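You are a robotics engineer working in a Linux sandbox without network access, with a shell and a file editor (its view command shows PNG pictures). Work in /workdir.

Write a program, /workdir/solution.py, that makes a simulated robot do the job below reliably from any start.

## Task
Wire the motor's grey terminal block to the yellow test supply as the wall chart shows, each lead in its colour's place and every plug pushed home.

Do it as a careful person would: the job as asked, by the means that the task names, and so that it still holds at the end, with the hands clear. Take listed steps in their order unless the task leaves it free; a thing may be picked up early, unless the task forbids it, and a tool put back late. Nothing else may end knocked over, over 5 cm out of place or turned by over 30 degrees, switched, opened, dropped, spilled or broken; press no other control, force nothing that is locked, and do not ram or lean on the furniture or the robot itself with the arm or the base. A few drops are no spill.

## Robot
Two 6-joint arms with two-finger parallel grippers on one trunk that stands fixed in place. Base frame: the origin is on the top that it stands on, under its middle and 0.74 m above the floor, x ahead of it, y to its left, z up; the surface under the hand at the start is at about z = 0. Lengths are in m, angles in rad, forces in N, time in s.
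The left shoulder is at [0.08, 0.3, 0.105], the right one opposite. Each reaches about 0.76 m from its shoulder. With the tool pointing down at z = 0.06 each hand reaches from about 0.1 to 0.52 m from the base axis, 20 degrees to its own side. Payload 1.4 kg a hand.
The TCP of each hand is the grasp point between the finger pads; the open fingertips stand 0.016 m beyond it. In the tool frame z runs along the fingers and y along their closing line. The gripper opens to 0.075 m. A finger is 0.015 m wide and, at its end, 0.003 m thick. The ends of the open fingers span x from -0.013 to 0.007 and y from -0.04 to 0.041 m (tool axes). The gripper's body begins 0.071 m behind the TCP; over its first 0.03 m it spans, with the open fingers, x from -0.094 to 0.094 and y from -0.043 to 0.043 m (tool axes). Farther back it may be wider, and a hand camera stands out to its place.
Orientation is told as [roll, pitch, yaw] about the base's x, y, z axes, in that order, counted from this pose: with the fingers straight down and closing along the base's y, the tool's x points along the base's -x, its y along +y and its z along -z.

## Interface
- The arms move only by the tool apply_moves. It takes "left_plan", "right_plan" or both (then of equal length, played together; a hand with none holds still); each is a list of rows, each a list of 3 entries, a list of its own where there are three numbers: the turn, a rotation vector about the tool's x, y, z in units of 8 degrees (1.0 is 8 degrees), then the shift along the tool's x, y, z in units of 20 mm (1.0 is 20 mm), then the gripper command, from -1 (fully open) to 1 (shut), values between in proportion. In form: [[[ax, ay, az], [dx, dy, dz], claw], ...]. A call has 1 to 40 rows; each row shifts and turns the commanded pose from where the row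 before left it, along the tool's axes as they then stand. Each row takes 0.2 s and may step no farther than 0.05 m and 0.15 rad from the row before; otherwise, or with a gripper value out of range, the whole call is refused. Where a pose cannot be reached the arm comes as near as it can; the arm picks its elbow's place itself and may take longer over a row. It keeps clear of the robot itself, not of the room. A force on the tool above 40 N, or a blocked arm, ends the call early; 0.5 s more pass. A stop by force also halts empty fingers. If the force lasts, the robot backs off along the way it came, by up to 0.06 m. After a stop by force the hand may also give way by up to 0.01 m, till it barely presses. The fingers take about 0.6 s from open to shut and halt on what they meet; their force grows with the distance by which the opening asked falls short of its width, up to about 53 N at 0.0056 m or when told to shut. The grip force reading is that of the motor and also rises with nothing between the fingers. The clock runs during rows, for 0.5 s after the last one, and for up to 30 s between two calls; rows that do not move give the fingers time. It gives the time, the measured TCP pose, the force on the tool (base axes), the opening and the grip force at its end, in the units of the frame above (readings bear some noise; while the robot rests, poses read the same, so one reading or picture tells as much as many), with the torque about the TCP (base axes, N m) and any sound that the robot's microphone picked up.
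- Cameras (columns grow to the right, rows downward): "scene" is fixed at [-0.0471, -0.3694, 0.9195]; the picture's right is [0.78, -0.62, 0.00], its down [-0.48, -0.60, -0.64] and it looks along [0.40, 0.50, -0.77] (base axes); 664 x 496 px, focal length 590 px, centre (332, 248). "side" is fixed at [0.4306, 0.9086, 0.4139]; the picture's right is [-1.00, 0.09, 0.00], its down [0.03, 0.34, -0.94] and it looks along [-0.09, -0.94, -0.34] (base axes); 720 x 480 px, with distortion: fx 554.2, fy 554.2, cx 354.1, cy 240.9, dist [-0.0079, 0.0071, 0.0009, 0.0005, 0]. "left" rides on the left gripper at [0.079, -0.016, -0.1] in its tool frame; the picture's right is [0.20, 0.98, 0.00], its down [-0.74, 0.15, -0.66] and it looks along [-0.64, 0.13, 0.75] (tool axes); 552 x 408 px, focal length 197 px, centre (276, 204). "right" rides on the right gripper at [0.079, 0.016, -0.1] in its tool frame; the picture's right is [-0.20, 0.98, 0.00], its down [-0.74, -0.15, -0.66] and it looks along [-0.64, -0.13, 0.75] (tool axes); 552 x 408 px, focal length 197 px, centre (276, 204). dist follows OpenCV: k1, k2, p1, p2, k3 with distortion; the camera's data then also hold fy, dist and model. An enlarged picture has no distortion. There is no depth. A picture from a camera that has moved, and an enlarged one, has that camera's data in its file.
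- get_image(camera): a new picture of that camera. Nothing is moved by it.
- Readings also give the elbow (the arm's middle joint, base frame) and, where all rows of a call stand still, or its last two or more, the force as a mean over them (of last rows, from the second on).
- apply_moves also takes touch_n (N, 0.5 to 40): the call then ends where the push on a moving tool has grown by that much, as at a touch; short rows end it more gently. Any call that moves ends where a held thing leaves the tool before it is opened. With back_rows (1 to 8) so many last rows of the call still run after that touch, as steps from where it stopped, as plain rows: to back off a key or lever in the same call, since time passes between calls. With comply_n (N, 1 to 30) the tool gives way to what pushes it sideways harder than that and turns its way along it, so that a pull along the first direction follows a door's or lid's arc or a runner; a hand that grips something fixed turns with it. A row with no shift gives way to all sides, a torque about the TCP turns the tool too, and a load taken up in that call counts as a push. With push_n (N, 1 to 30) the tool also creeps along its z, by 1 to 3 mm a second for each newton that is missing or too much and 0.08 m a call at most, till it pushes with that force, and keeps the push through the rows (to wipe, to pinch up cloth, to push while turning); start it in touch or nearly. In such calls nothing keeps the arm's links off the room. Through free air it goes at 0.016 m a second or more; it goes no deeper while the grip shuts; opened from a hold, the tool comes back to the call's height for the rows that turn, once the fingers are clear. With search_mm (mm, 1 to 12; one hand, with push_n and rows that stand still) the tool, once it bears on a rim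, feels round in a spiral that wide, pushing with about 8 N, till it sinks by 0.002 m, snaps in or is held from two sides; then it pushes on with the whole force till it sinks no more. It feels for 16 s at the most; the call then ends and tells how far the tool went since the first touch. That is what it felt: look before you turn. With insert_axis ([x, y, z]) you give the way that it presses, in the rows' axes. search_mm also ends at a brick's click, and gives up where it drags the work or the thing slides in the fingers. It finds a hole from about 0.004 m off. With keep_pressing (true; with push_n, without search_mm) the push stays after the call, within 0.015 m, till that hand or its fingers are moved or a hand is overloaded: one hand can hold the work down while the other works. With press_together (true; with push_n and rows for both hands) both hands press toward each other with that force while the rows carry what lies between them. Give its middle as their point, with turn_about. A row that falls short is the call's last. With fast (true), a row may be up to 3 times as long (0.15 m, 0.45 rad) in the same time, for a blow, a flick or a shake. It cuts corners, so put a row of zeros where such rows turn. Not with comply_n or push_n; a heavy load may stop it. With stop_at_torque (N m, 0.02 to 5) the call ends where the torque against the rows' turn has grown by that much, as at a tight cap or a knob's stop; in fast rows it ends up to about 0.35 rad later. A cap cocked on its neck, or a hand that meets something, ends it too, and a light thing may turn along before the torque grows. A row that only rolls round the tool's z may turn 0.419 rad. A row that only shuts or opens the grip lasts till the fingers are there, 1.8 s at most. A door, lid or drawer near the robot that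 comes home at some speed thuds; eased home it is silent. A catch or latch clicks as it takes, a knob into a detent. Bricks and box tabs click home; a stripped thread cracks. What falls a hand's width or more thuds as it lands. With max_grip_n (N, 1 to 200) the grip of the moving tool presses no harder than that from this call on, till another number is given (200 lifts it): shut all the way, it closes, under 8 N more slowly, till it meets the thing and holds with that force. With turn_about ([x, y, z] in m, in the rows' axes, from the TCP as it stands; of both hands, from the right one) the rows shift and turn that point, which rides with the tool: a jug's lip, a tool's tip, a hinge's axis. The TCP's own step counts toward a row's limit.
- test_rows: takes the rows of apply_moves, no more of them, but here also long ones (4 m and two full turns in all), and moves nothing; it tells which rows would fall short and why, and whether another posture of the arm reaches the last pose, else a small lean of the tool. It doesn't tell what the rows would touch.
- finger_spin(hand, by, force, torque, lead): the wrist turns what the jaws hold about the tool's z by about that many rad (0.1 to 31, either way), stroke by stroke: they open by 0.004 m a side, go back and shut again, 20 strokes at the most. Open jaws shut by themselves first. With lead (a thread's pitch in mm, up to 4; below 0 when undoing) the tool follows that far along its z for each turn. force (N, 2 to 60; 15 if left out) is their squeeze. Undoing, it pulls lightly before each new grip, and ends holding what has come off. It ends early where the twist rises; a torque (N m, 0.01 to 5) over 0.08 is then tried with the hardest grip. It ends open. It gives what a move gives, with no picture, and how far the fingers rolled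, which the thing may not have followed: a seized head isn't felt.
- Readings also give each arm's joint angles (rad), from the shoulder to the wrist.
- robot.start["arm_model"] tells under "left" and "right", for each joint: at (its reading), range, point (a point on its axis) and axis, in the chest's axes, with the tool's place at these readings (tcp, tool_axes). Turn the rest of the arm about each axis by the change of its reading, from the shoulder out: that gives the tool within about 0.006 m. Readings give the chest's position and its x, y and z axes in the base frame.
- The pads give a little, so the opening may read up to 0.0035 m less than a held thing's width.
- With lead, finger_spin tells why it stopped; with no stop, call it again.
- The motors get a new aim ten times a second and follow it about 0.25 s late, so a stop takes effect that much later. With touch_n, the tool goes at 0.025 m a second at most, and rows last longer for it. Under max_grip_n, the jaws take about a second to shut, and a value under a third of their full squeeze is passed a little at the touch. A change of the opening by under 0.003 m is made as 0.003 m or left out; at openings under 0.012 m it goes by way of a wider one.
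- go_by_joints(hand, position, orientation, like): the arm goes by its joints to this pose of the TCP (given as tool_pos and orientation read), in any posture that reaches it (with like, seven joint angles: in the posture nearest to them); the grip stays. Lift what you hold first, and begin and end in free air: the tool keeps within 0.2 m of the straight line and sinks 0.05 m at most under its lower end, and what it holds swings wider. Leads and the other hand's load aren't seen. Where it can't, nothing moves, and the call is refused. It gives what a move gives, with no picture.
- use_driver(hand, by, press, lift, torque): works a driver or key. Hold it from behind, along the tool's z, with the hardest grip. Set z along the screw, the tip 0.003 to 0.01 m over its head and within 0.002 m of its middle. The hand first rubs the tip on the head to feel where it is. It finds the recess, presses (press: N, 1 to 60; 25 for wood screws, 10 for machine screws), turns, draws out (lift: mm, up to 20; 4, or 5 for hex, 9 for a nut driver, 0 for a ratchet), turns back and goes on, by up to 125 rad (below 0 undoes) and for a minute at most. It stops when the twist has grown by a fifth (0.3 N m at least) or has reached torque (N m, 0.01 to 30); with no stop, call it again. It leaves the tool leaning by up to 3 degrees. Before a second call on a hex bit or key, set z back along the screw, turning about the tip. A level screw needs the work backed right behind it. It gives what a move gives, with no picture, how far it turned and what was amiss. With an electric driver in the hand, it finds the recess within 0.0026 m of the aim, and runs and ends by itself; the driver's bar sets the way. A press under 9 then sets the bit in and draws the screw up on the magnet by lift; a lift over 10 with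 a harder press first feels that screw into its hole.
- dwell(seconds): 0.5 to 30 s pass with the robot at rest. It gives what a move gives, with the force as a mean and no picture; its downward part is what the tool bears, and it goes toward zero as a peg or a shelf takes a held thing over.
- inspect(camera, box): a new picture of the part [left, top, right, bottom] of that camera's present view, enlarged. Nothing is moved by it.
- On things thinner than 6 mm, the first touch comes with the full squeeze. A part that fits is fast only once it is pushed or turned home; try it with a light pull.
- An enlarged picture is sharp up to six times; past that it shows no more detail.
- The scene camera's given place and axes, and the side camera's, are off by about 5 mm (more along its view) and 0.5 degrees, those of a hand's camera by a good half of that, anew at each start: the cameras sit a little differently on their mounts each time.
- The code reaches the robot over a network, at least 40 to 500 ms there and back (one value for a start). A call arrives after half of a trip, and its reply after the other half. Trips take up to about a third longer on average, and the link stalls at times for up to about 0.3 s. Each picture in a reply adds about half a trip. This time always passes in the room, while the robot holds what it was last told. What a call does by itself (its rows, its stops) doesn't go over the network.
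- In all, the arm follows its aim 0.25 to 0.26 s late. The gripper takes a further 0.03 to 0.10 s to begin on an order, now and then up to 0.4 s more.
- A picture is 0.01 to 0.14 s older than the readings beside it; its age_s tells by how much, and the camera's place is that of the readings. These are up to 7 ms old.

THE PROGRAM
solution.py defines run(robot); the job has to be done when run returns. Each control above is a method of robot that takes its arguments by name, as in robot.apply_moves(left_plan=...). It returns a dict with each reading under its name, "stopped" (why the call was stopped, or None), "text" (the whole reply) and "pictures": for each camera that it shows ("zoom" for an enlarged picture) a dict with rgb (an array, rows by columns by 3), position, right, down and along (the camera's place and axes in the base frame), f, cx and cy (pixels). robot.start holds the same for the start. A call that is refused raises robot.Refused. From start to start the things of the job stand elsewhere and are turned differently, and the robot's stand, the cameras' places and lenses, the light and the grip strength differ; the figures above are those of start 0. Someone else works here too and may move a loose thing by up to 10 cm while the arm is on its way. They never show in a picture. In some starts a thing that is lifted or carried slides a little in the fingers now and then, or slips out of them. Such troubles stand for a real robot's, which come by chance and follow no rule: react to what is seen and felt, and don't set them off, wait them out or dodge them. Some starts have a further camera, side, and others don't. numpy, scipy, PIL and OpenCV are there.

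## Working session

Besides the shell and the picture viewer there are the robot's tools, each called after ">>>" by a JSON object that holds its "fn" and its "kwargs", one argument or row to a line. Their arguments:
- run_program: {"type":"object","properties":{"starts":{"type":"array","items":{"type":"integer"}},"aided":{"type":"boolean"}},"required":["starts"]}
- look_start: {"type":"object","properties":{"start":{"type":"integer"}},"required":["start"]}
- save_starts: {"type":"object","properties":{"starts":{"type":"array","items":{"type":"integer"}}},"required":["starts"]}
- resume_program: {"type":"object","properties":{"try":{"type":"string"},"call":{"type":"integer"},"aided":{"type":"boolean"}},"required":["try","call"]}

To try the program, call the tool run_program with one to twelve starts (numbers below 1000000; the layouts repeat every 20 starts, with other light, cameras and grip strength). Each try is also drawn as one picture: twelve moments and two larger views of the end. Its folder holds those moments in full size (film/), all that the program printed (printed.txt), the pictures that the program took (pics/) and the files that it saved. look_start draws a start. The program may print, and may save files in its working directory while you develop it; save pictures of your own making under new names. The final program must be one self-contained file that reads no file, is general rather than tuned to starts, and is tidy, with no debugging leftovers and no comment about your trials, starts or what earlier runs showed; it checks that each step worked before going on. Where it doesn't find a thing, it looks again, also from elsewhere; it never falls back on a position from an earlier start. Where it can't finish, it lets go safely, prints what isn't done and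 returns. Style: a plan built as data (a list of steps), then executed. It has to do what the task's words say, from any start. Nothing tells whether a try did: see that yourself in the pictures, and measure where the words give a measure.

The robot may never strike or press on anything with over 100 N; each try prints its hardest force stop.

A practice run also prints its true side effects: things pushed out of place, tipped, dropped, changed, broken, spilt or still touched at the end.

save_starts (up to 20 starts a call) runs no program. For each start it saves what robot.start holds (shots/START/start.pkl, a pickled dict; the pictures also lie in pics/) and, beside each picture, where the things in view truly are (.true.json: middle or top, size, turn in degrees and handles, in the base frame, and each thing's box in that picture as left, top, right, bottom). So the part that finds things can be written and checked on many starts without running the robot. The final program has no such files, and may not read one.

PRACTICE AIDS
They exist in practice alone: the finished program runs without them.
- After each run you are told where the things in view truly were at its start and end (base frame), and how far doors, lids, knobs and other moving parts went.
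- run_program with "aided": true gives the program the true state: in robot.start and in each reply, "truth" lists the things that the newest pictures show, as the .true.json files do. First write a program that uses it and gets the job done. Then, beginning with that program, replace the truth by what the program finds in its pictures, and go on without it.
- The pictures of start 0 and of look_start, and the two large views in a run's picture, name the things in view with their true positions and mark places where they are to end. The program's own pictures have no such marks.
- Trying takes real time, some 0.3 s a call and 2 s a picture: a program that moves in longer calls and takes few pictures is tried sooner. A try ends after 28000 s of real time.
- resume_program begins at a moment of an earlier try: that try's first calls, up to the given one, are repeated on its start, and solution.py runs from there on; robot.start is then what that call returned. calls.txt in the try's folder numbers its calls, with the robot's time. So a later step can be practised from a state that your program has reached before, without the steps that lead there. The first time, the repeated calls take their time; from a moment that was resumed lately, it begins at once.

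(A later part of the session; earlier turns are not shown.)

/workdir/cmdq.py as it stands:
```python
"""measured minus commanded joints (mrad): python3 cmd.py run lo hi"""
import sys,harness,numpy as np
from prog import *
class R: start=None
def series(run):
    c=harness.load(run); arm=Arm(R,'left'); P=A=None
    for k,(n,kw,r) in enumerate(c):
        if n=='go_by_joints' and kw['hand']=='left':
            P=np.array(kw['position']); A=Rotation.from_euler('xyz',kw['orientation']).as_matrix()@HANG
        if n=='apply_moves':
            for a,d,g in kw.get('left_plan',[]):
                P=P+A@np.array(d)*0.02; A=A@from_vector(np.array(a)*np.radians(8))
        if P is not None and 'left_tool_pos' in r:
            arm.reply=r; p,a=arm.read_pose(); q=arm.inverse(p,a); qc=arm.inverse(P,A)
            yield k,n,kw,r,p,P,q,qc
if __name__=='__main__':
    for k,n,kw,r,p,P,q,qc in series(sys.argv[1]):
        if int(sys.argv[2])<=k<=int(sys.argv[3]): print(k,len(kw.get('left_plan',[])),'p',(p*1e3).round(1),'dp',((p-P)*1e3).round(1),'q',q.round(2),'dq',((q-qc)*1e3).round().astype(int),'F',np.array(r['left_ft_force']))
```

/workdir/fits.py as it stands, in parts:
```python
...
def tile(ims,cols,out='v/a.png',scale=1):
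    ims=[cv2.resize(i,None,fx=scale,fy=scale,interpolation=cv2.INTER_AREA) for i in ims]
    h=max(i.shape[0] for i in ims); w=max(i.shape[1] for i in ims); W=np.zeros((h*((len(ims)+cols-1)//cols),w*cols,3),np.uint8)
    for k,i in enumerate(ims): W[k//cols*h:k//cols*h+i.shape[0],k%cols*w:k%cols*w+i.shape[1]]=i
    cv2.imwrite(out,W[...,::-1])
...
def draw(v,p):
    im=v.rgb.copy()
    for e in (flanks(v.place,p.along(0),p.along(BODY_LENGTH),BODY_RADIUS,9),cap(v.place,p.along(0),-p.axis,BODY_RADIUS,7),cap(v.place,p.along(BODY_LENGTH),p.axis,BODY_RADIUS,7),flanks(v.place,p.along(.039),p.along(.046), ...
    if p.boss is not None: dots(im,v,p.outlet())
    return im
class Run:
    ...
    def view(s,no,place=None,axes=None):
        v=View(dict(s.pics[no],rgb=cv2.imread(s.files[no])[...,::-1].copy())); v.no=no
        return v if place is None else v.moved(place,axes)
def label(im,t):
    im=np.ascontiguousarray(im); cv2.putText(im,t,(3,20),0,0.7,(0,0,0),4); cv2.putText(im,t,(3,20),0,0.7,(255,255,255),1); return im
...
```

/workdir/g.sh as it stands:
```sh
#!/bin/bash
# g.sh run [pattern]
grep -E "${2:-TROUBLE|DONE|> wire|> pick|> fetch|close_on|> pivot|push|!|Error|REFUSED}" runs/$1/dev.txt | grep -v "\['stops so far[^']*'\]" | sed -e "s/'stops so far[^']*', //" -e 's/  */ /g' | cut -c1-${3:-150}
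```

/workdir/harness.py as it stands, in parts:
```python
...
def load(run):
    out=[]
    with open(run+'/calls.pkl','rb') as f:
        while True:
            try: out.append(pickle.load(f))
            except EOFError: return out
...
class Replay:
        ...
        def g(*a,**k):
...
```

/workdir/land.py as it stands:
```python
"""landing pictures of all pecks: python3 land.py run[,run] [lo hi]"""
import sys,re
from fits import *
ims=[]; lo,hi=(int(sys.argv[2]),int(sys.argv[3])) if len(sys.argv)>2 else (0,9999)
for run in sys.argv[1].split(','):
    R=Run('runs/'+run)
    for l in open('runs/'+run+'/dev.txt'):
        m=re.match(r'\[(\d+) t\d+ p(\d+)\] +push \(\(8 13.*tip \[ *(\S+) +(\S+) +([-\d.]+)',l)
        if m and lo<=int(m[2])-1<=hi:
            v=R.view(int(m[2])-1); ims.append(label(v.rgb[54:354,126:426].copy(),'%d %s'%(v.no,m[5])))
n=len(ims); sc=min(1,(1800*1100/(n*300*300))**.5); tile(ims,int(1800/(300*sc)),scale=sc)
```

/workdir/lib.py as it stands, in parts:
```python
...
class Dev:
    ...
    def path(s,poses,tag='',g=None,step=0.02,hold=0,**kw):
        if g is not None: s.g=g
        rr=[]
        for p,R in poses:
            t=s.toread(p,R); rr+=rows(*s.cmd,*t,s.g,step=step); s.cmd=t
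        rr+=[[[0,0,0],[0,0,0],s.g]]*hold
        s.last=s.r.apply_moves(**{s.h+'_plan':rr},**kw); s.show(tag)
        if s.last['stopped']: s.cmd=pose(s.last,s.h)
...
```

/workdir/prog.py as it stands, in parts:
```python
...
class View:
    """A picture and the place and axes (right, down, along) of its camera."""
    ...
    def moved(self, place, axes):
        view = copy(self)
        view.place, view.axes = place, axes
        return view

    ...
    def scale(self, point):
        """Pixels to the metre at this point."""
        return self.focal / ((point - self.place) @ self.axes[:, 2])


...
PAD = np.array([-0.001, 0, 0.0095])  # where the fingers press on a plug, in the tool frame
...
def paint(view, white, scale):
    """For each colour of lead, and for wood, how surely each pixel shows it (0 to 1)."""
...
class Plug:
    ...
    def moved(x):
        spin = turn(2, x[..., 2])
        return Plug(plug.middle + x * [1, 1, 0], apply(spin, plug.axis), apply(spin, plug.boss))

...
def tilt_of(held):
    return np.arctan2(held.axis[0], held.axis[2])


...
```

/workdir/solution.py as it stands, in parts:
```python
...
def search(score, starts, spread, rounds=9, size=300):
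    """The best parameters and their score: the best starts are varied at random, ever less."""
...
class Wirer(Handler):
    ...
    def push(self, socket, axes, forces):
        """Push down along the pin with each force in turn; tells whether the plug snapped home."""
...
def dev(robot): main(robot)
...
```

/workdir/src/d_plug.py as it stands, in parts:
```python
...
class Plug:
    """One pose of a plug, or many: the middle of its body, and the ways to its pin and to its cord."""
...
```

View /workdir/v/a.png

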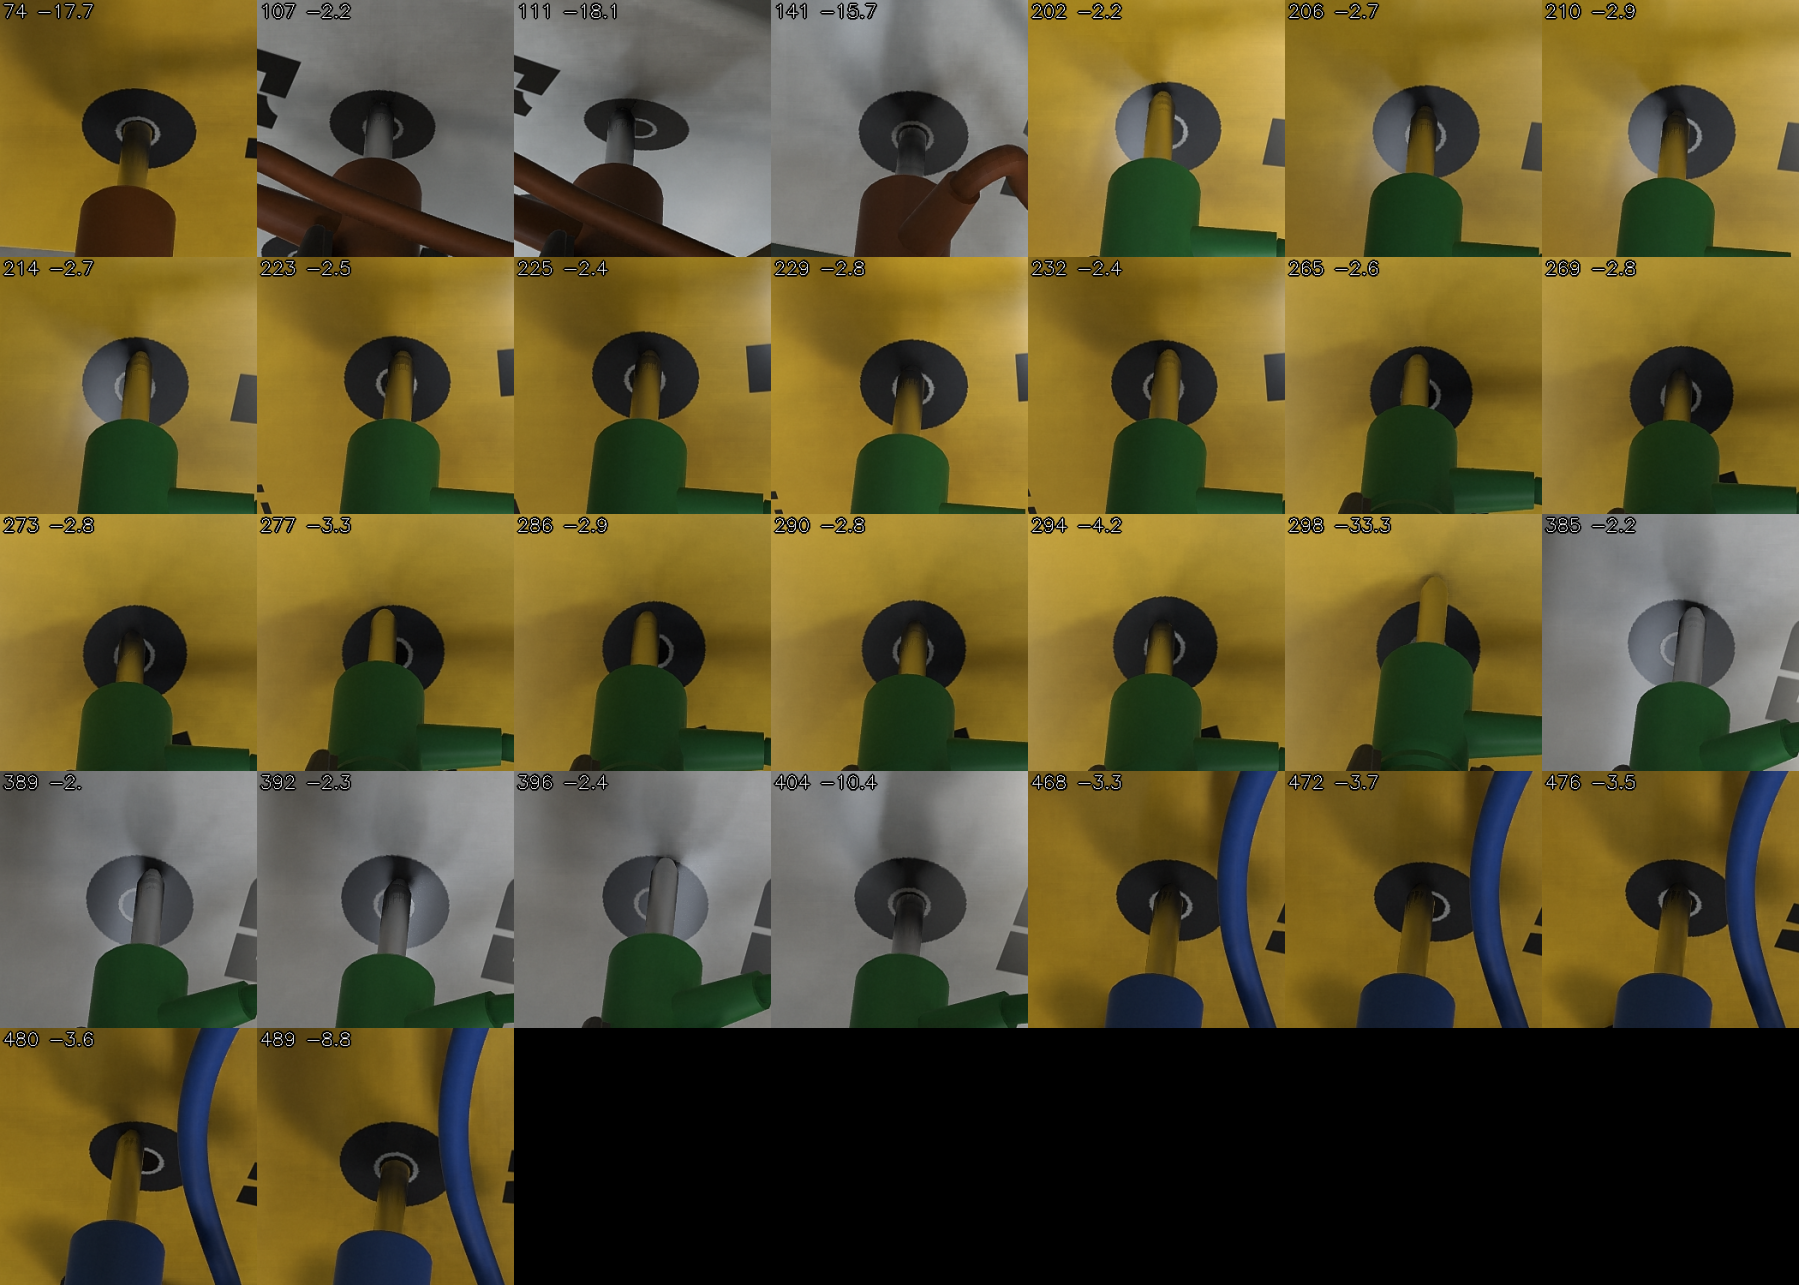

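```bash
cd /workdir; sed -n '/^\[660 /,/^\[776 /p' runs/020_start22/dev.txt | grep -v 'stops so far' | cut -c1-150; python3 cmdq.py runs/020_start22 664 754
```

```text
[660 t1044 p193]   fit_held ((V192) (.) .) -> (Held(a-11.9 rear[2.4 0.4 9.3] tip[-7.7  1.  57.2]) 0.8281) 
[660 t1044 p193]   > pivot (0.3491)
[677 t1069 p194]   fit_held ((V193) (.) .) -> (Held(a11.4 rear[-2.2  0.5  7.5] tip[ 7.5  1.3 55.5]) 0.8459) 
[677 t1069 p194]  > insert (E)
[681 t1076 p195]   fit_held ((V194) (.) .) -> (Held(a10.2 rear[-1.1  0.8  6.3] tip[ 7.6  1.  54.5]) 0.8704) 
[682 t1076 p196]   fit_socket (V195 [0.4021 0.5395 0.0546] 0.006) -> ([0.4029 0.5381 0.0546] 0.78106475) 
[684 t1080 p197]   fit_held ((V194 V196) (. .) .) -> (Held(a10.0 rear[-1.   0.8  6.2] tip[ 7.5  1.  54.5]) 0.8733) 
[685 t1080 p198]   fit_socket (V197 [0.4029 0.5381 0.0546] 0.006) -> ([0.4029 0.5385 0.0546] 0.58147913) 
[686 t1082 p198]   trim () -> False at [ 1.6  1.  19.3]
[687 t1084 p198]   nod () -> None at [404.2 538.7   1. ]
[688 t1084 p199]   fit_held ((V194 V196 V198) (. . .) .) -> (Held(a10.1 rear[-1.   0.8  6.1] tip[ 7.6  0.9 54.4]) 0.8731) 
[688 t1084 p199]   > peck ([0.4029 0.5385 0.0546] [-0.     0.001  0.   ])
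[688 t1084 p199]    nod () -> None at [404.3 538.7   1.1]
[689 t1084 p200]    fit_socket (V199 [0.4029 0.5385 0.0546] 0.006) -> ([0.403  0.5379 0.0546] 0.5996258) 
[691 t1088 p200]    trim () -> True at [1.  0.4 7.8]
[692 t1088 p201]    fit_socket (V200 [0.403  0.5379 0.0546] 0.006) -> ([0.4028 0.5383 0.0546] 0.6016576) 
[694 t1090 p201]    trim () -> True at [1.2 0.2 8. ]
[695 t1090 p202]    fit_socket (V201 [0.4028 0.5383 0.0546] 0.006) -> ([0.4028 0.5383 0.0546] 0.6014289) 
[700 t1096 p202]    trim () -> True at [1.3 0.7 9. ]
[701 t1098 p202]    nod () -> None at [402.7 539.2   1.7]
[706 t1105 p203]    push ((8 13 16 16)) -> False tip [-0.6  0.3 -2.2] F [0.3, -0.3, 15.3]
[708 t1108 p203]    push ((5 0)) -> False tip [ 0.4 -0.   0.5] F [0.1, -0.4, 0.5]
[709 t1109 p203]    fit_socket (V202 [0.4028 0.5383 0.0546] 0.005) -> ([0.4024 0.5379 0.0546] 0.5652188) 
[709 t1109 p203]   peck  -> (False [-0.0006  0.0023 -0.    ]) 
[709 t1109 p203]   > peck ([0.4029 0.5385 0.0546] [-0.0006  0.0023  0.    ])
[712 t1115 p203]    nod () -> None at [404.9 540.2  -1.5]
[713 t1115 p204]    fit_socket (V203 [0.4029 0.5385 0.0546] 0.006) -> ([0.4028 0.5381 0.0546] 0.6210999) 
[717 t1120 p204]    trim () -> True at [0.3 0.7 6. ]
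[718 t1120 p205]    fit_socket (V204 [0.4028 0.5381 0.0546] 0.006) -> ([0.4031 0.5377 0.0546] 0.6289589) 
[720 t1123 p205]    trim () -> True at [0.4 1.  6.4]
[721 t1123 p206]    fit_socket (V205 [0.4031 0.5377 0.0546] 0.006) -> ([0.4028 0.5383 0.0546] 0.6178983) 
[722 t1124 p206]    trim () -> False at [1.1 0.5 6.3]
[723 t1126 p206]    nod () -> None at [402.1 541.1   1.9]
[728 t1133 p207]    push ((8 13 16 16)) -> False tip [-1.2  1.  -2.7] F [0.0, 0.2, 15.3]
[730 t1136 p207]    push ((5 0)) -> False tip [0.3 0.1 0.3] F [0.9, 0.1, 1.1]
[731 t1137 p207]    fit_socket (V206 [0.4028 0.5383 0.0546] 0.005) -> ([0.4028 0.538  0.0546] 0.60841036) 
[731 t1137 p207]   peck  -> (False [-0.0002  0.0024 -0.    ]) 
[731 t1137 p207]   > peck ([0.4029 0.5385 0.0546] [-0.0003  0.0039  0.    ])
[733 t1140 p207]    nod () -> None at [403.6 542.3  -1.1]
[734 t1140 p208]    fit_socket (V207 [0.4029 0.5385 0.0546] 0.006) -> ([0.4027 0.5394 0.0546] 0.6484298) 
[739 t1146 p208]    trim () -> True at [0.1 0.8 4.9]
[740 t1146 p209]    fit_socket (V208 [0.4027 0.5394 0.0546] 0.006) -> ([0.4024 0.5386 0.0546] 0.67280966) 
[743 t1150 p209]    trim () -> True at [0.4 0.6 4.7]
[744 t1150 p210]    fit_socket (V209 [0.4024 0.5386 0.0546] 0.006) -> ([0.4029 0.538  0.0546] 0.66575485) 
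[748 t1155 p210]    trim () -> True at [0.4 0.9 4.8]
[749 t1157 p210]    nod () -> None at [402.6 542.1   1.7]
[754 t1163 p211]    push ((8 13 16 16)) -> False tip [-0.9  0.4 -2.9] F [-0.9, -0.3, 15.5]
[756 t1166 p211]    push ((5 0)) -> False tip [0.  0.2 0.4] F [-1.4, -0.6, -0.6]
[757 t1168 p211]    fit_socket (V210 [0.4029 0.538  0.0546] 0.005) -> ([0.4027 0.5383 0.0546] 0.64668286) 
[757 t1168 p211]   peck  -> (False [-0.0005  0.003  -0.    ]) 
[757 t1168 p211]   > peck ([0.4029 0.5385 0.0546] [-0.0005  0.0015 -0.    ])
[759 t1171 p211]    nod () -> None at [404.4 544.1   1.8]
[760 t1171 p212]    fit_socket (V211 [0.4029 0.5385 0.0546] 0.006) -> ([0.4028 0.5392 0.0546] 0.6635237) 
[764 t1176 p212]    trim () -> True at [0.8 0.6 8.3]
[765 t1176 p213]    fit_socket (V212 [0.4028 0.5392 0.0546] 0.006) -> ([0.4024 0.5391 0.0546] 0.63428754) 
[768 t1180 p213]    trim () -> True at [1.  0.3 7.9]
[769 t1180 p214]    fit_socket (V213 [0.4024 0.5391 0.0546] 0.006) -> ([0.4027 0.5384 0.0546] 0.6332038) 
[770 t1182 p214]    trim () -> False at [0.7 1.1 8. ]
[771 t1184 p214]    nod () -> None at [401.6 539.4   1.8]
664 3 p [214.7 597.1  56.8] dp [-1.  -4.6 -2. ] q [ 1.03 -0.05  2.21  0.45  0.26  0.51] dq [-7 -5  8 11  8 15] F [ 0.1 -1.7 -0.7]
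665 3 p [215.5 604.7  62.8] dp [ 1.1 -2.7 -1.4] q [ 1.03 -0.04  2.18  0.45  0.26  0.5 ] dq [-7 -2  5  3  4 15] F [-0.8 -2.1 -1.3]
666 3 p [214.9 607.8  63.8] dp [ 1.2 -1.  -0.9] q [ 1.04 -0.03  2.17  0.45  0.26  0.49] dq [ -7  -4  10 -10   9  13] F [-1.7 -3.2 -1.7]
667 3 p [214.8 608.8  64.5] dp [ 1.7 -2.8 -1.9] q [ 1.05 -0.02  2.14  0.48  0.25  0.48] dq [-9  1  4  3  5 14] F [-0.4 -2.5 -0.4]
668 3 p [214.4 610.   66. ] dp [ 1.2 -6.9 -4. ] q [ 1.05 -0.01  2.12  0.5   0.24  0.48] dq [-12  -1   9  15   3  17] F [-1.5 -3.8 -0.9]
669 3 p [213.3 614.3  68.5] dp [ -0.4 -10.   -6.2] q [ 1.06 -0.    2.11  0.5   0.23  0.47] dq [-9 -4 17 19 -5 13] F [-0.6 -2.2 -1.3]
670 3 p [214.4 619.3  71.6] dp [  0.2 -11.6  -6.7] q [1.07 0.01 2.09 0.5  0.23 0.47] dq [-11  -4  16  28  -7  16] F [-0.7 -2.4 -0.8]
671 3 p [214.3 620.5  72.6] dp [ -0.7 -11.7  -8.9] q [1.07 0.   2.09 0.5  0.23 0.47] dq [ -5   7   6  40 -17   8] F [-0.5 -2.1 -0.7]
672 3 p [214.3 620.8  72.6] dp [ -0.9 -12.2  -8.6] q [1.07 0.   2.09 0.49 0.23 0.47] dq [ -5   6   6  43 -18   7] F [-0.8 -1.2 -0.7]
673 1 p [215.4 619.8  72.3] dp [ 1.1 -1.  -0.3] q [1.06 0.01 2.09 0.5  0.23 0.47] dq [-4  1 -1  3  0  2] F [0.4 1.3 0.1]
674 2 p [215.1 620.   72.3] dp [ 0.8 -0.8 -0.3] q [1.06 0.01 2.09 0.5  0.24 0.47] dq [-4  2 -2  5  2  2] F [ 0.3 -1.9 -0.7]
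675 2 p [217.1 603.9  75.8] dp [ 3.4  3.2 -1.7] q [ 1.03 -0.05  2.13  0.52  0.25  0.5 ] dq [  1  12  -3 -18 -10  -2] F [-0.4  2.4  0.5]
676 3 p [217.6 603.1 112.7] dp [ 1.  -0.3 -7.7] q [ 1.03 -0.07  2.    0.68  0.25  0.5 ] dq [-4 18  8 -8  4  5] F [ 0.5  2.3 -0.6]
678 5 p [342.3 540.9 151.8] dp [-1.2  1.8  0.8] q [0.74 0.25 1.43 1.17 0.09 0.66] dq [  2 -10  11 -13   8  -1] F [-2.8 -1.3 -1.4]
679 5 p [414.5 538.9 136.2] dp [-0.4  1.5  2.5] q [0.63 0.5  1.15 1.23 0.1  0.77] dq [  6  -9   5  -9  -9 -10] F [-5.2 -3.  -3.4]
680 8 p [414.  539.4 135.6] dp [ 0.1  0.7 -1.2] q [0.63 0.5  1.14 1.24 0.1  0.78] dq [ 2  8 -8  6 -3 -1] F [0.8 0.7 1. ]
683 8 p [415.6 539.  134.9] dp [-0.   0.2 -0.8] q [0.63 0.53 1.1  1.29 0.1  0.86] dq [ 1  5 -5  4 -1 -3] F [-3.6 -1.4 -2. ]
686 1 p [415.6 539.1 135. ] dp [0.  0.1 0.1] q [0.63 0.53 1.1  1.28 0.1  0.86] dq [ 1 -1  2 -2 -1 -1] F [-1.3 -0.5 -1. ]
687 5 p [416.7 539.3 123.4] dp [ 0.4 -0.2  5.7] q [0.63 0.56 1.1  1.29 0.11 0.86] dq [ -1 -13  -2   0   1   1] F [-1.4 -1.2 -0.4]
690 1 p [416.4 540.1 123.2] dp [ 0.6 -0.5 -0.1] q [0.63 0.56 1.09 1.29 0.11 0.86] dq [ 1  3 -4  2 -9 -1] F [-2.6 -0.8 -0.4]
691 1 p [416.5 539.9 123.1] dp [ 0.1 -0.2 -0.1] q [0.63 0.56 1.09 1.29 0.11 0.86] dq [-1  0  1  0  0  1] F [-1.6 -1.7 -2. ]
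693 1 p [416.5 540.2 123.3] dp [ 0.9 -0.9  0.3] q [0.63 0.56 1.09 1.29 0.11 0.86] dq [ 0 -1  0 -1 -7  0] F [-1.1 -0.3 -0.2]
694 1 p [416.5 540.2 123.3] dp [0. 0. 0.] q [0.63 0.56 1.09 1.29 0.11 0.86] dq [ 1  2 -2  2 -2  0] F [-1.3 -2.  -1.6]
696 1 p [417.2 540.5 124.4] dp [ 1.5 -0.8  1.2] q [0.63 0.56 1.09 1.29 0.11 0.86] dq [-1  0 -5  1 -7  2] F [-5.2 -2.7 -3. ]
697 1 p [416.8 541.  124.7] dp [2.5 0.6 0.6] q [0.63 0.56 1.09 1.29 0.11 0.86] dq [  2  -2   2 -12 -11  -2] F [ 0.1 -0.8 -0.2]
698 1 p [416.7 540.3 124.4] dp [ 3.   1.5 -0. ] q [0.63 0.56 1.09 1.29 0.1  0.86] dq [  0   2  -3 -11  -2   1] F [0.7 0.3 0.4]
699 1 p [416.3 540.8 124.3] dp [ 0.4 -0.7  0. ] q [0.63 0.56 1.09 1.29 0.1  0.86] dq [ 2  0  1 -1 -9 -1] F [-0.8 -1.3 -0.9]
700 1 p [416.4 540.8 124.3] dp [0.1 0.  0. ] q [0.63 0.56 1.09 1.29 0.1  0.86] dq [ 0  0 -1  0  0  0] F [-1.2 -0.8 -0.6]
701 5 p [416.6 541.  111.7] dp [ 0.  -0.   7.2] q [0.63 0.6  1.09 1.29 0.11 0.86] dq [  0 -17   0   0   1   1] F [-1.7 -1.9  1.4]
703 3 p [416.6 541.4 110.9] dp [ 4.9  2.5 21.8] q [0.63 0.6  1.08 1.29 0.11 0.86] dq [  0 -36 -27   3  -5   1] F [ 2.8  1.6 10.2]
704 3 p [416.1 541.8 110. ] dp [ 8.1  4.7 35.5] q [0.63 0.6  1.09 1.29 0.11 0.86] dq [  1 -60 -44   5  -8  -1] F [ 1.7  0.6 14.5]
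705 3 p [416.4 541.2 109.3] dp [10.9  5.3 43.8] q [0.63 0.6  1.09 1.29 0.11 0.86] dq [ -1 -75 -53   7 -11   0] F [-2.4 -2.  13.5]
706 2 p [416.3 541.3 109.4] dp [10.8  5.5 44.6] q [0.63 0.6  1.09 1.29 0.11 0.86] dq [  0 -75 -57  10 -11   0] F [ 0.3 -0.3 15.3]
707 5 p [416.3 541.4 111.3] dp [ 2.7  1.7 16. ] q [0.63 0.59 1.09 1.29 0.11 0.86] dq [  1 -25 -23   8  -3   1] F [-1.5  0.4  5.7]
708 3 p [416.9 541.  112.2] dp [ 0.3 -0.   0.9] q [0.63 0.59 1.09 1.29 0.1  0.86] dq [ 0  0 -3  2 -1  0] F [ 0.1 -0.4  0.5]
709 1 p [416.6 541.3 112.2] dp [-0.3  0.3  0. ] q [0.63 0.59 1.09 1.29 0.1  0.86] dq [1 0 1 0 0 1] F [-1.8 -2.3 -1.7]
710 5 p [417.6 541.6 116.2] dp [  1.1   0.9 -11.6] q [0.63 0.59 1.08 1.29 0.1  0.86] dq [ 1 32 -6  2 -1  0] F [ 0.2  0.3 -1.4]
711 3 p [417.7 540.8 126.3] dp [ 1.5  0.3 -7.6] q [0.63 0.56 1.08 1.29 0.1  0.86] dq [-1 23 -6  2  0  2] F [5.3 3.6 3. ]
712 5 p [417.6 541.1 120.8] dp [0.7 0.1 5.5] q [0.63 0.57 1.09 1.29 0.1  0.86] dq [ -1 -13   0  -4   0   0] F [ 0.3 -0.7  0.5]
714 1 p [415.2 540.5 121.3] dp [ 1.1 -0.9  0.9] q [0.63 0.57 1.08 1.3  0.11 0.86] dq [-1  0 -3  1 -6  1] F [0.8 0.4 0.2]
715 1 p [416.3 540.1 120.8] dp [-1.  -1.9 -0.7] q [0.63 0.57 1.09 1.3  0.11 0.86] dq [-1 -1  3  5 -3 -1] F [-4.4 -2.2 -1.2]
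716 1 p [415.9 541.5 120.9] dp [-0.7 -1.4  0.1] q [0.63 0.57 1.08 1.3  0.12 0.86] dq [ 0  1 -2  8 -4  1] F [-0.9 -0.9 -0.2]
717 1 p [415.8 541.6 121.1] dp [-0.1  0.1  0.2] q [0.63 0.57 1.08 1.3  0.12 0.86] dq [ 0  0 -1  1  0  0] F [-2.7 -1.  -1.7]
719 1 p [416.1 541.4 121.4] dp [-0.6  1.2  0.2] q [0.63 0.57 1.08 1.3  0.11 0.86] dq [ 2  0 -1  0  3  0] F [-1.2 -0.1 -0.4]
720 1 p [416.  541.7 121.6] dp [-0.1  0.3  0.2] q [0.63 0.57 1.08 1.3  0.11 0.86] dq [ 0  1 -2  1  1  0] F [-0.9 -1.6 -1.7]
722 1 p [416.2 541.7 121.5] dp [ 0.2  0.  -0.1] q [0.63 0.57 1.08 1.29 0.11 0.86] dq [ 0 -2  4 -4 -1  0] F [-2.  -1.9 -1.4]
723 5 p [416.3 542.5 111.9] dp [0.1 0.6 6.4] q [0.63 0.6  1.08 1.3  0.11 0.86] dq [  1 -15   0  -2   1  -1] F [-2.7 -2.3  1. ]
725 4 p [416.1 542.8 110.9] dp [ 4.6  2.6 21.6] q [0.63 0.6  1.08 1.3  0.12 0.86] dq [  0 -37 -26   3  -3   0] F [-1.3 -1.   6.2]
726 3 p [415.9 543.1 109.8] dp [ 8.   4.8 35.3] q [0.63 0.6  1.08 1.29 0.12 0.86] dq [  0 -61 -42   5  -6   1] F [ 0.3  0.8 13.1]
727 3 p [415.7 543.3 109.1] dp [10.2  6.3 43.9] q [0.63 0.6  1.08 1.3  0.12 0.86] dq [  1 -72 -59  11  -8  -1] F [-1.8 -0.8 14.4]
728 2 p [415.5 543.6 109.1] dp [10.   6.7 44.5] q [0.63 0.6  1.08 1.3  0.12 0.86] dq [  2 -72 -62  14  -8   0] F [ 0.   0.2 15.3]
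729 5 p [416.3 542.8 111. ] dp [ 2.9  1.7 16. ] q [0.63 0.6  1.08 1.3  0.11 0.86] dq [  0 -21 -29  12  -2   0] F [-0.4  0.1  6.5]
730 3 p [416.6 542.6 112.2] dp [0.3 0.1 1.2] q [0.63 0.6  1.08 1.3  0.11 0.86] dq [ 0  2 -8  6  0  0] F [0.9 0.1 1.1]
731 1 p [416.4 542.7 112.2] dp [-0.2  0.1  0. ] q [0.63 0.6  1.08 1.3  0.11 0.86] dq [ 1  1 -2  2 -2 -1] F [-2.9 -1.9 -0.9]
732 4 p [416.8 543.  119. ] dp [ 0.6  0.7 -8.1] q [0.63 0.59 1.07 1.3  0.11 0.86] dq [ 1 22 -4  1 -1  1] F [3.1 2.4 0.5]
733 2 p [416.6 543.1 121.1] dp [ 0.5  0.9 -9.3] q [0.63 0.58 1.08 1.3  0.11 0.86] dq [ 2 24 -2  0 -4 -2] F [ 2.2  1.2 -0.4]
735 1 p [416.4 543.5 120.7] dp [ 1.  -1.3 -0.2] q [0.63 0.58 1.08 1.3  0.11 0.86] dq [ 0  0  1 -1 -9  1] F [2.8 1.6 2.1]
736 1 p [416.2 543.6 120.4] dp [ 1.1 -1.8 -0.1] q [0.63 0.58 1.08 1.29 0.11 0.86] dq [  0  -1   2  -2 -14   0] F [ 0.2  0.2 -0.5]
737 1 p [415.  545.3 120.5] dp [ 0.5 -0.6  0.3] q [0.63 0.58 1.08 1.29 0.12 0.86] dq [ 0  0  0  0 -6 -1] F [2.  0.9 0.8]
738 1 p [415.8 544.3 120.1] dp [-0.6  0.9 -0.6] q [0.63 0.58 1.08 1.3  0.12 0.86] dq [ 0  2 -1  1  8  2] F [-2.3 -0.9 -0.7]
739 1 p [415.8 544.5 120.1] dp [0.  0.2 0. ] q [0.63 0.58 1.08 1.29 0.12 0.86] dq [ 0 -1  2 -2  2  0] F [-1.9 -1.8 -1.7]
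741 1 p [416.1 543.9 120.5] dp [1.  2.  0.4] q [0.63 0.58 1.08 1.3  0.12 0.86] dq [-2  0 -1 -7 10  2] F [2.1 1.6 1.2]
742 1 p [416.2 543.5 119.8] dp [ 1.8  0.9 -0.6] q [0.63 0.58 1.08 1.3  0.12 0.86] dq [-2  2  0 -8  2 -2] F [-4.9 -2.5 -2.2]
743 1 p [415.9 543.6 119.8] dp [-0.3  0.1  0. ] q [0.63 0.58 1.08 1.3  0.12 0.86] dq [ 1  1 -1  2 -1  1] F [-3.8 -1.8 -1.9]
745 1 p [416.1 543.6 120. ] dp [-0.8  1.4  0.1] q [0.63 0.58 1.08 1.3  0.11 0.86] dq [ 2 -1  2 -2  5 -1] F [-1.6 -1.9 -0.8]
746 1 p [416.1 543.7 120.1] dp [-0.8  1.2 -0. ] q [0.63 0.58 1.08 1.3  0.11 0.86] dq [ 0  0 -1  1  8  0] F [-0.1  0.9  1.3]
747 1 p [416.4 543.2 120.3] dp [-0.8  1.1  0. ] q [0.63 0.58 1.08 1.3  0.11 0.86] dq [ 0  1 -2  2  9  1] F [-0.8  0.4  0.4]
748 1 p [416.2 543.6 120. ] dp [-0.2  0.4 -0.3] q [0.63 0.58 1.07 1.3  0.11 0.86] dq [ 1  1 -1  0  1 -1] F [-1.2 -0.5 -0.3]
749 5 p [416.6 543.6 111.7] dp [0.  0.3 7.2] q [0.63 0.6  1.08 1.29 0.11 0.86] dq [  0 -19   3  -3   0   0] F [-0.2 -0.2  2.1]
751 3 p [416.6 543.5 110.6] dp [ 4.9  2.3 21.6] q [0.63 0.6  1.08 1.29 0.12 0.86] dq [ -1 -38 -24   1  -3  -1] F [-0.3 -0.2  5.6]
752 3 p [415.7 544.2 109.5] dp [ 7.6  4.9 35.4] q [0.63 0.6  1.08 1.29 0.12 0.86] dq [  1 -61 -42   5  -5  -1] F [-2.2 -1.  11.9]
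753 3 p [416.1 544.  108.7] dp [10.5  6.  43.9] q [0.63 0.6  1.09 1.29 0.12 0.86] dq [  0 -77 -50   4  -8  -1] F [-0.8 -0.9 15.4]
754 2 p [416.  544.  108.7] dp [10.5  6.1 44.7] q [0.63 0.6  1.09 1.29 0.12 0.86] dq [  0 -77 -54   7  -8  -1] F [-0.9 -0.3 15.5]
```

```bash
cd /workdir; cat > fh.py <<'E'
"""fit_held overlays, last of each insertion: python3 fh.py run pics..."""
import sys
from fits import *
R=Run('runs/'+sys.argv[1]); ims=[]
for name,vs,r,q in R.fits:
    if name=='fit_held' and str(vs[-1][0]) in sys.argv[2:]:
        v=R.view(*vs[-1]); p=Plug(*r); ims.append(label(draw(v,p)[:,130:-130],'%d a%.0f q%.2f'%(v.no,np.degrees(tilt_of(p)),q)))
tile([cv2.resize(i,None,fx=1.5,fy=1.5,interpolation=cv2.INTER_CUBIC) for i in ims],4)
E
python3 fh.py 020_start22 194 198 219 261 381 400 464 485
```

```text
(no output)
```

View /workdir/v/a.png

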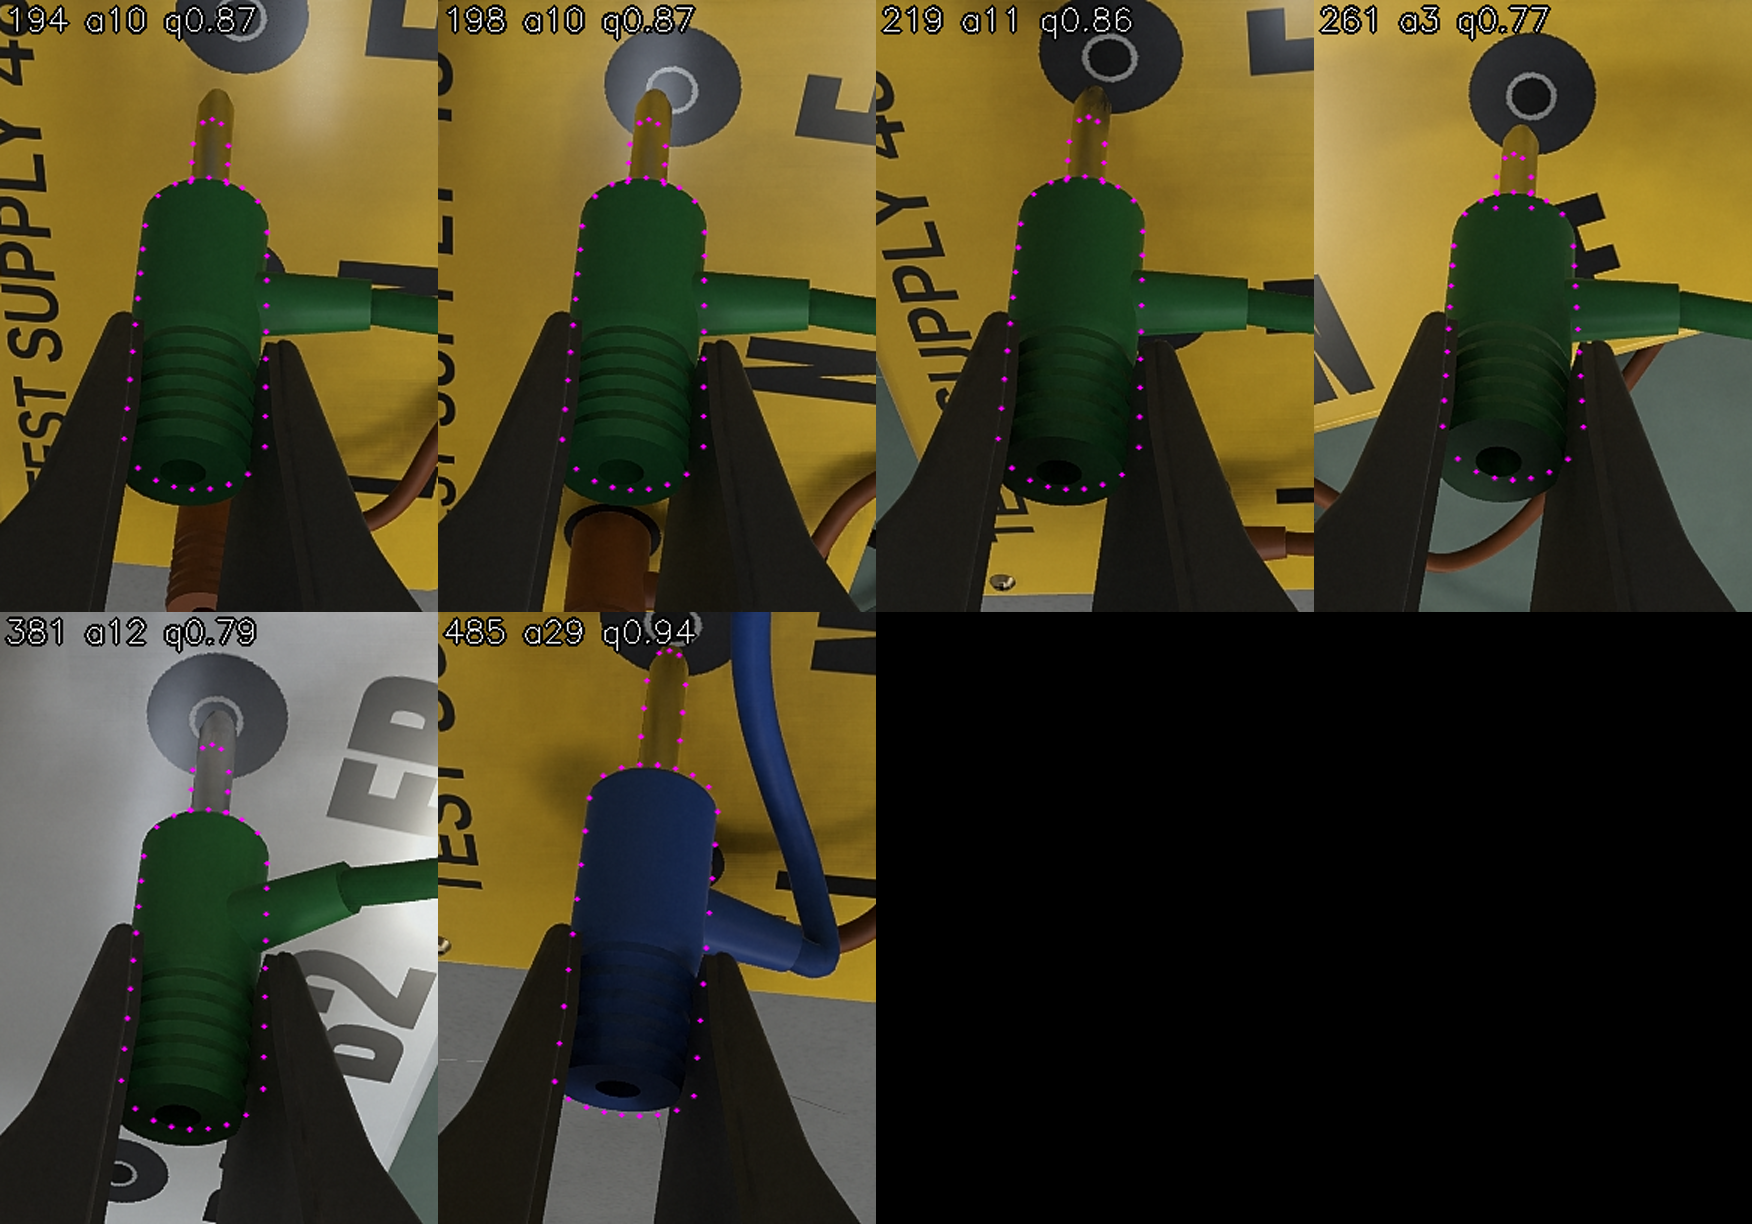

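```bash
cd /workdir
cat > heldset.py <<'E'
"""collect in-hand views: python3 heldset.py runs... -> held.pkl"""
import sys,re,pickle
from fits import *
out=[]
for run in sys.argv[1:]:
    R=Run('runs/'+run); col={}; c=None; grp=0; G={}
    for l in open('runs/'+run+'/dev.txt'):
        m=re.search(r'> pick \((\w+)',l)
        if m: c=m[1]
        if re.search(r'> (pick|pivot)',l): grp+=1
        m=re.match(r'\[\d+ t\d+ p(\d+)\] +fit_held',l)
        if m: col[int(m[1])-1]=c; G[int(m[1])-1]=grp
    wf='runs/%s/white.pkl'%run
    import os
    if not os.path.exists(wf):
        rob=harness.Replay('runs/'+run); ns={}; exec(open('runs/%s/solution.py'%run).read().split('import sys; sys.path')[0],ns)
        class Stop(Exception): pass
        def stop(s,*a): pickle.dump(s.white,open(wf,'wb')); raise Stop
        ns['Worker'].survey=stop
        try: ns['set_up'](rob)
        except Stop: pass
    white=pickle.load(open(wf,'rb'))
    for name,vs,r,q in R.fits:
        if name=='fit_held':
            no=vs[-1][0]; out.append(dict(run=run,no=no,nos=[v[0] for v in vs],place=vs[-1][1],axes=vs[-1][2],pic=R.pics[no],file=R.files[no],colour=col[no],grp=G[no],white=white,old=r,q=q))
pickle.dump(out,open('held.pkl','wb')); print(len(out))
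from collections import Counter
print(Counter((o['colour'],round(o['pic']['f'],-1)) for o in out))
E
python3 heldset.py 020_start20 020_start21 020_start22 020_start25
```

```text
231
Counter({('green', 910.0): 57, ('green', 640.0): 52, ('brown', 910.0): 36, ('brown', 640.0): 31, ('blue', 910.0): 21, ('blue', 640.0): 18, ('black', 910.0): 12, ('black', 640.0): 4})
```

```bash
cd /workdir; cat > th.py <<'E'
import sys,pickle,time
from fits import *
import prog
H=pickle.load(open('held.pkl','rb')); byno={(h['run'],h['no']):h for h in H}
def view(h): return View(dict(h['pic'],rgb=cv2.imread(h['file'])[...,::-1].copy())).moved(h['place'],h['axes'])
def mask(h,v): return paint(v,h['white'],2.5*v.scale(PAD))[h['colour']]
if __name__=='__main__':
    seen=set(); ims=[]
    for k,h in enumerate(H):
        if h['pic']['f']<700 and k%2==0: ims.append(label(view(h).rgb[:,170:-170].copy(),'%d a%.0f'%(k,np.degrees(tilt_of(Plug(*h['old']))))))
    tile(ims,14,scale=0.62)
E
python3 th.py
```

```text
(no output)
```

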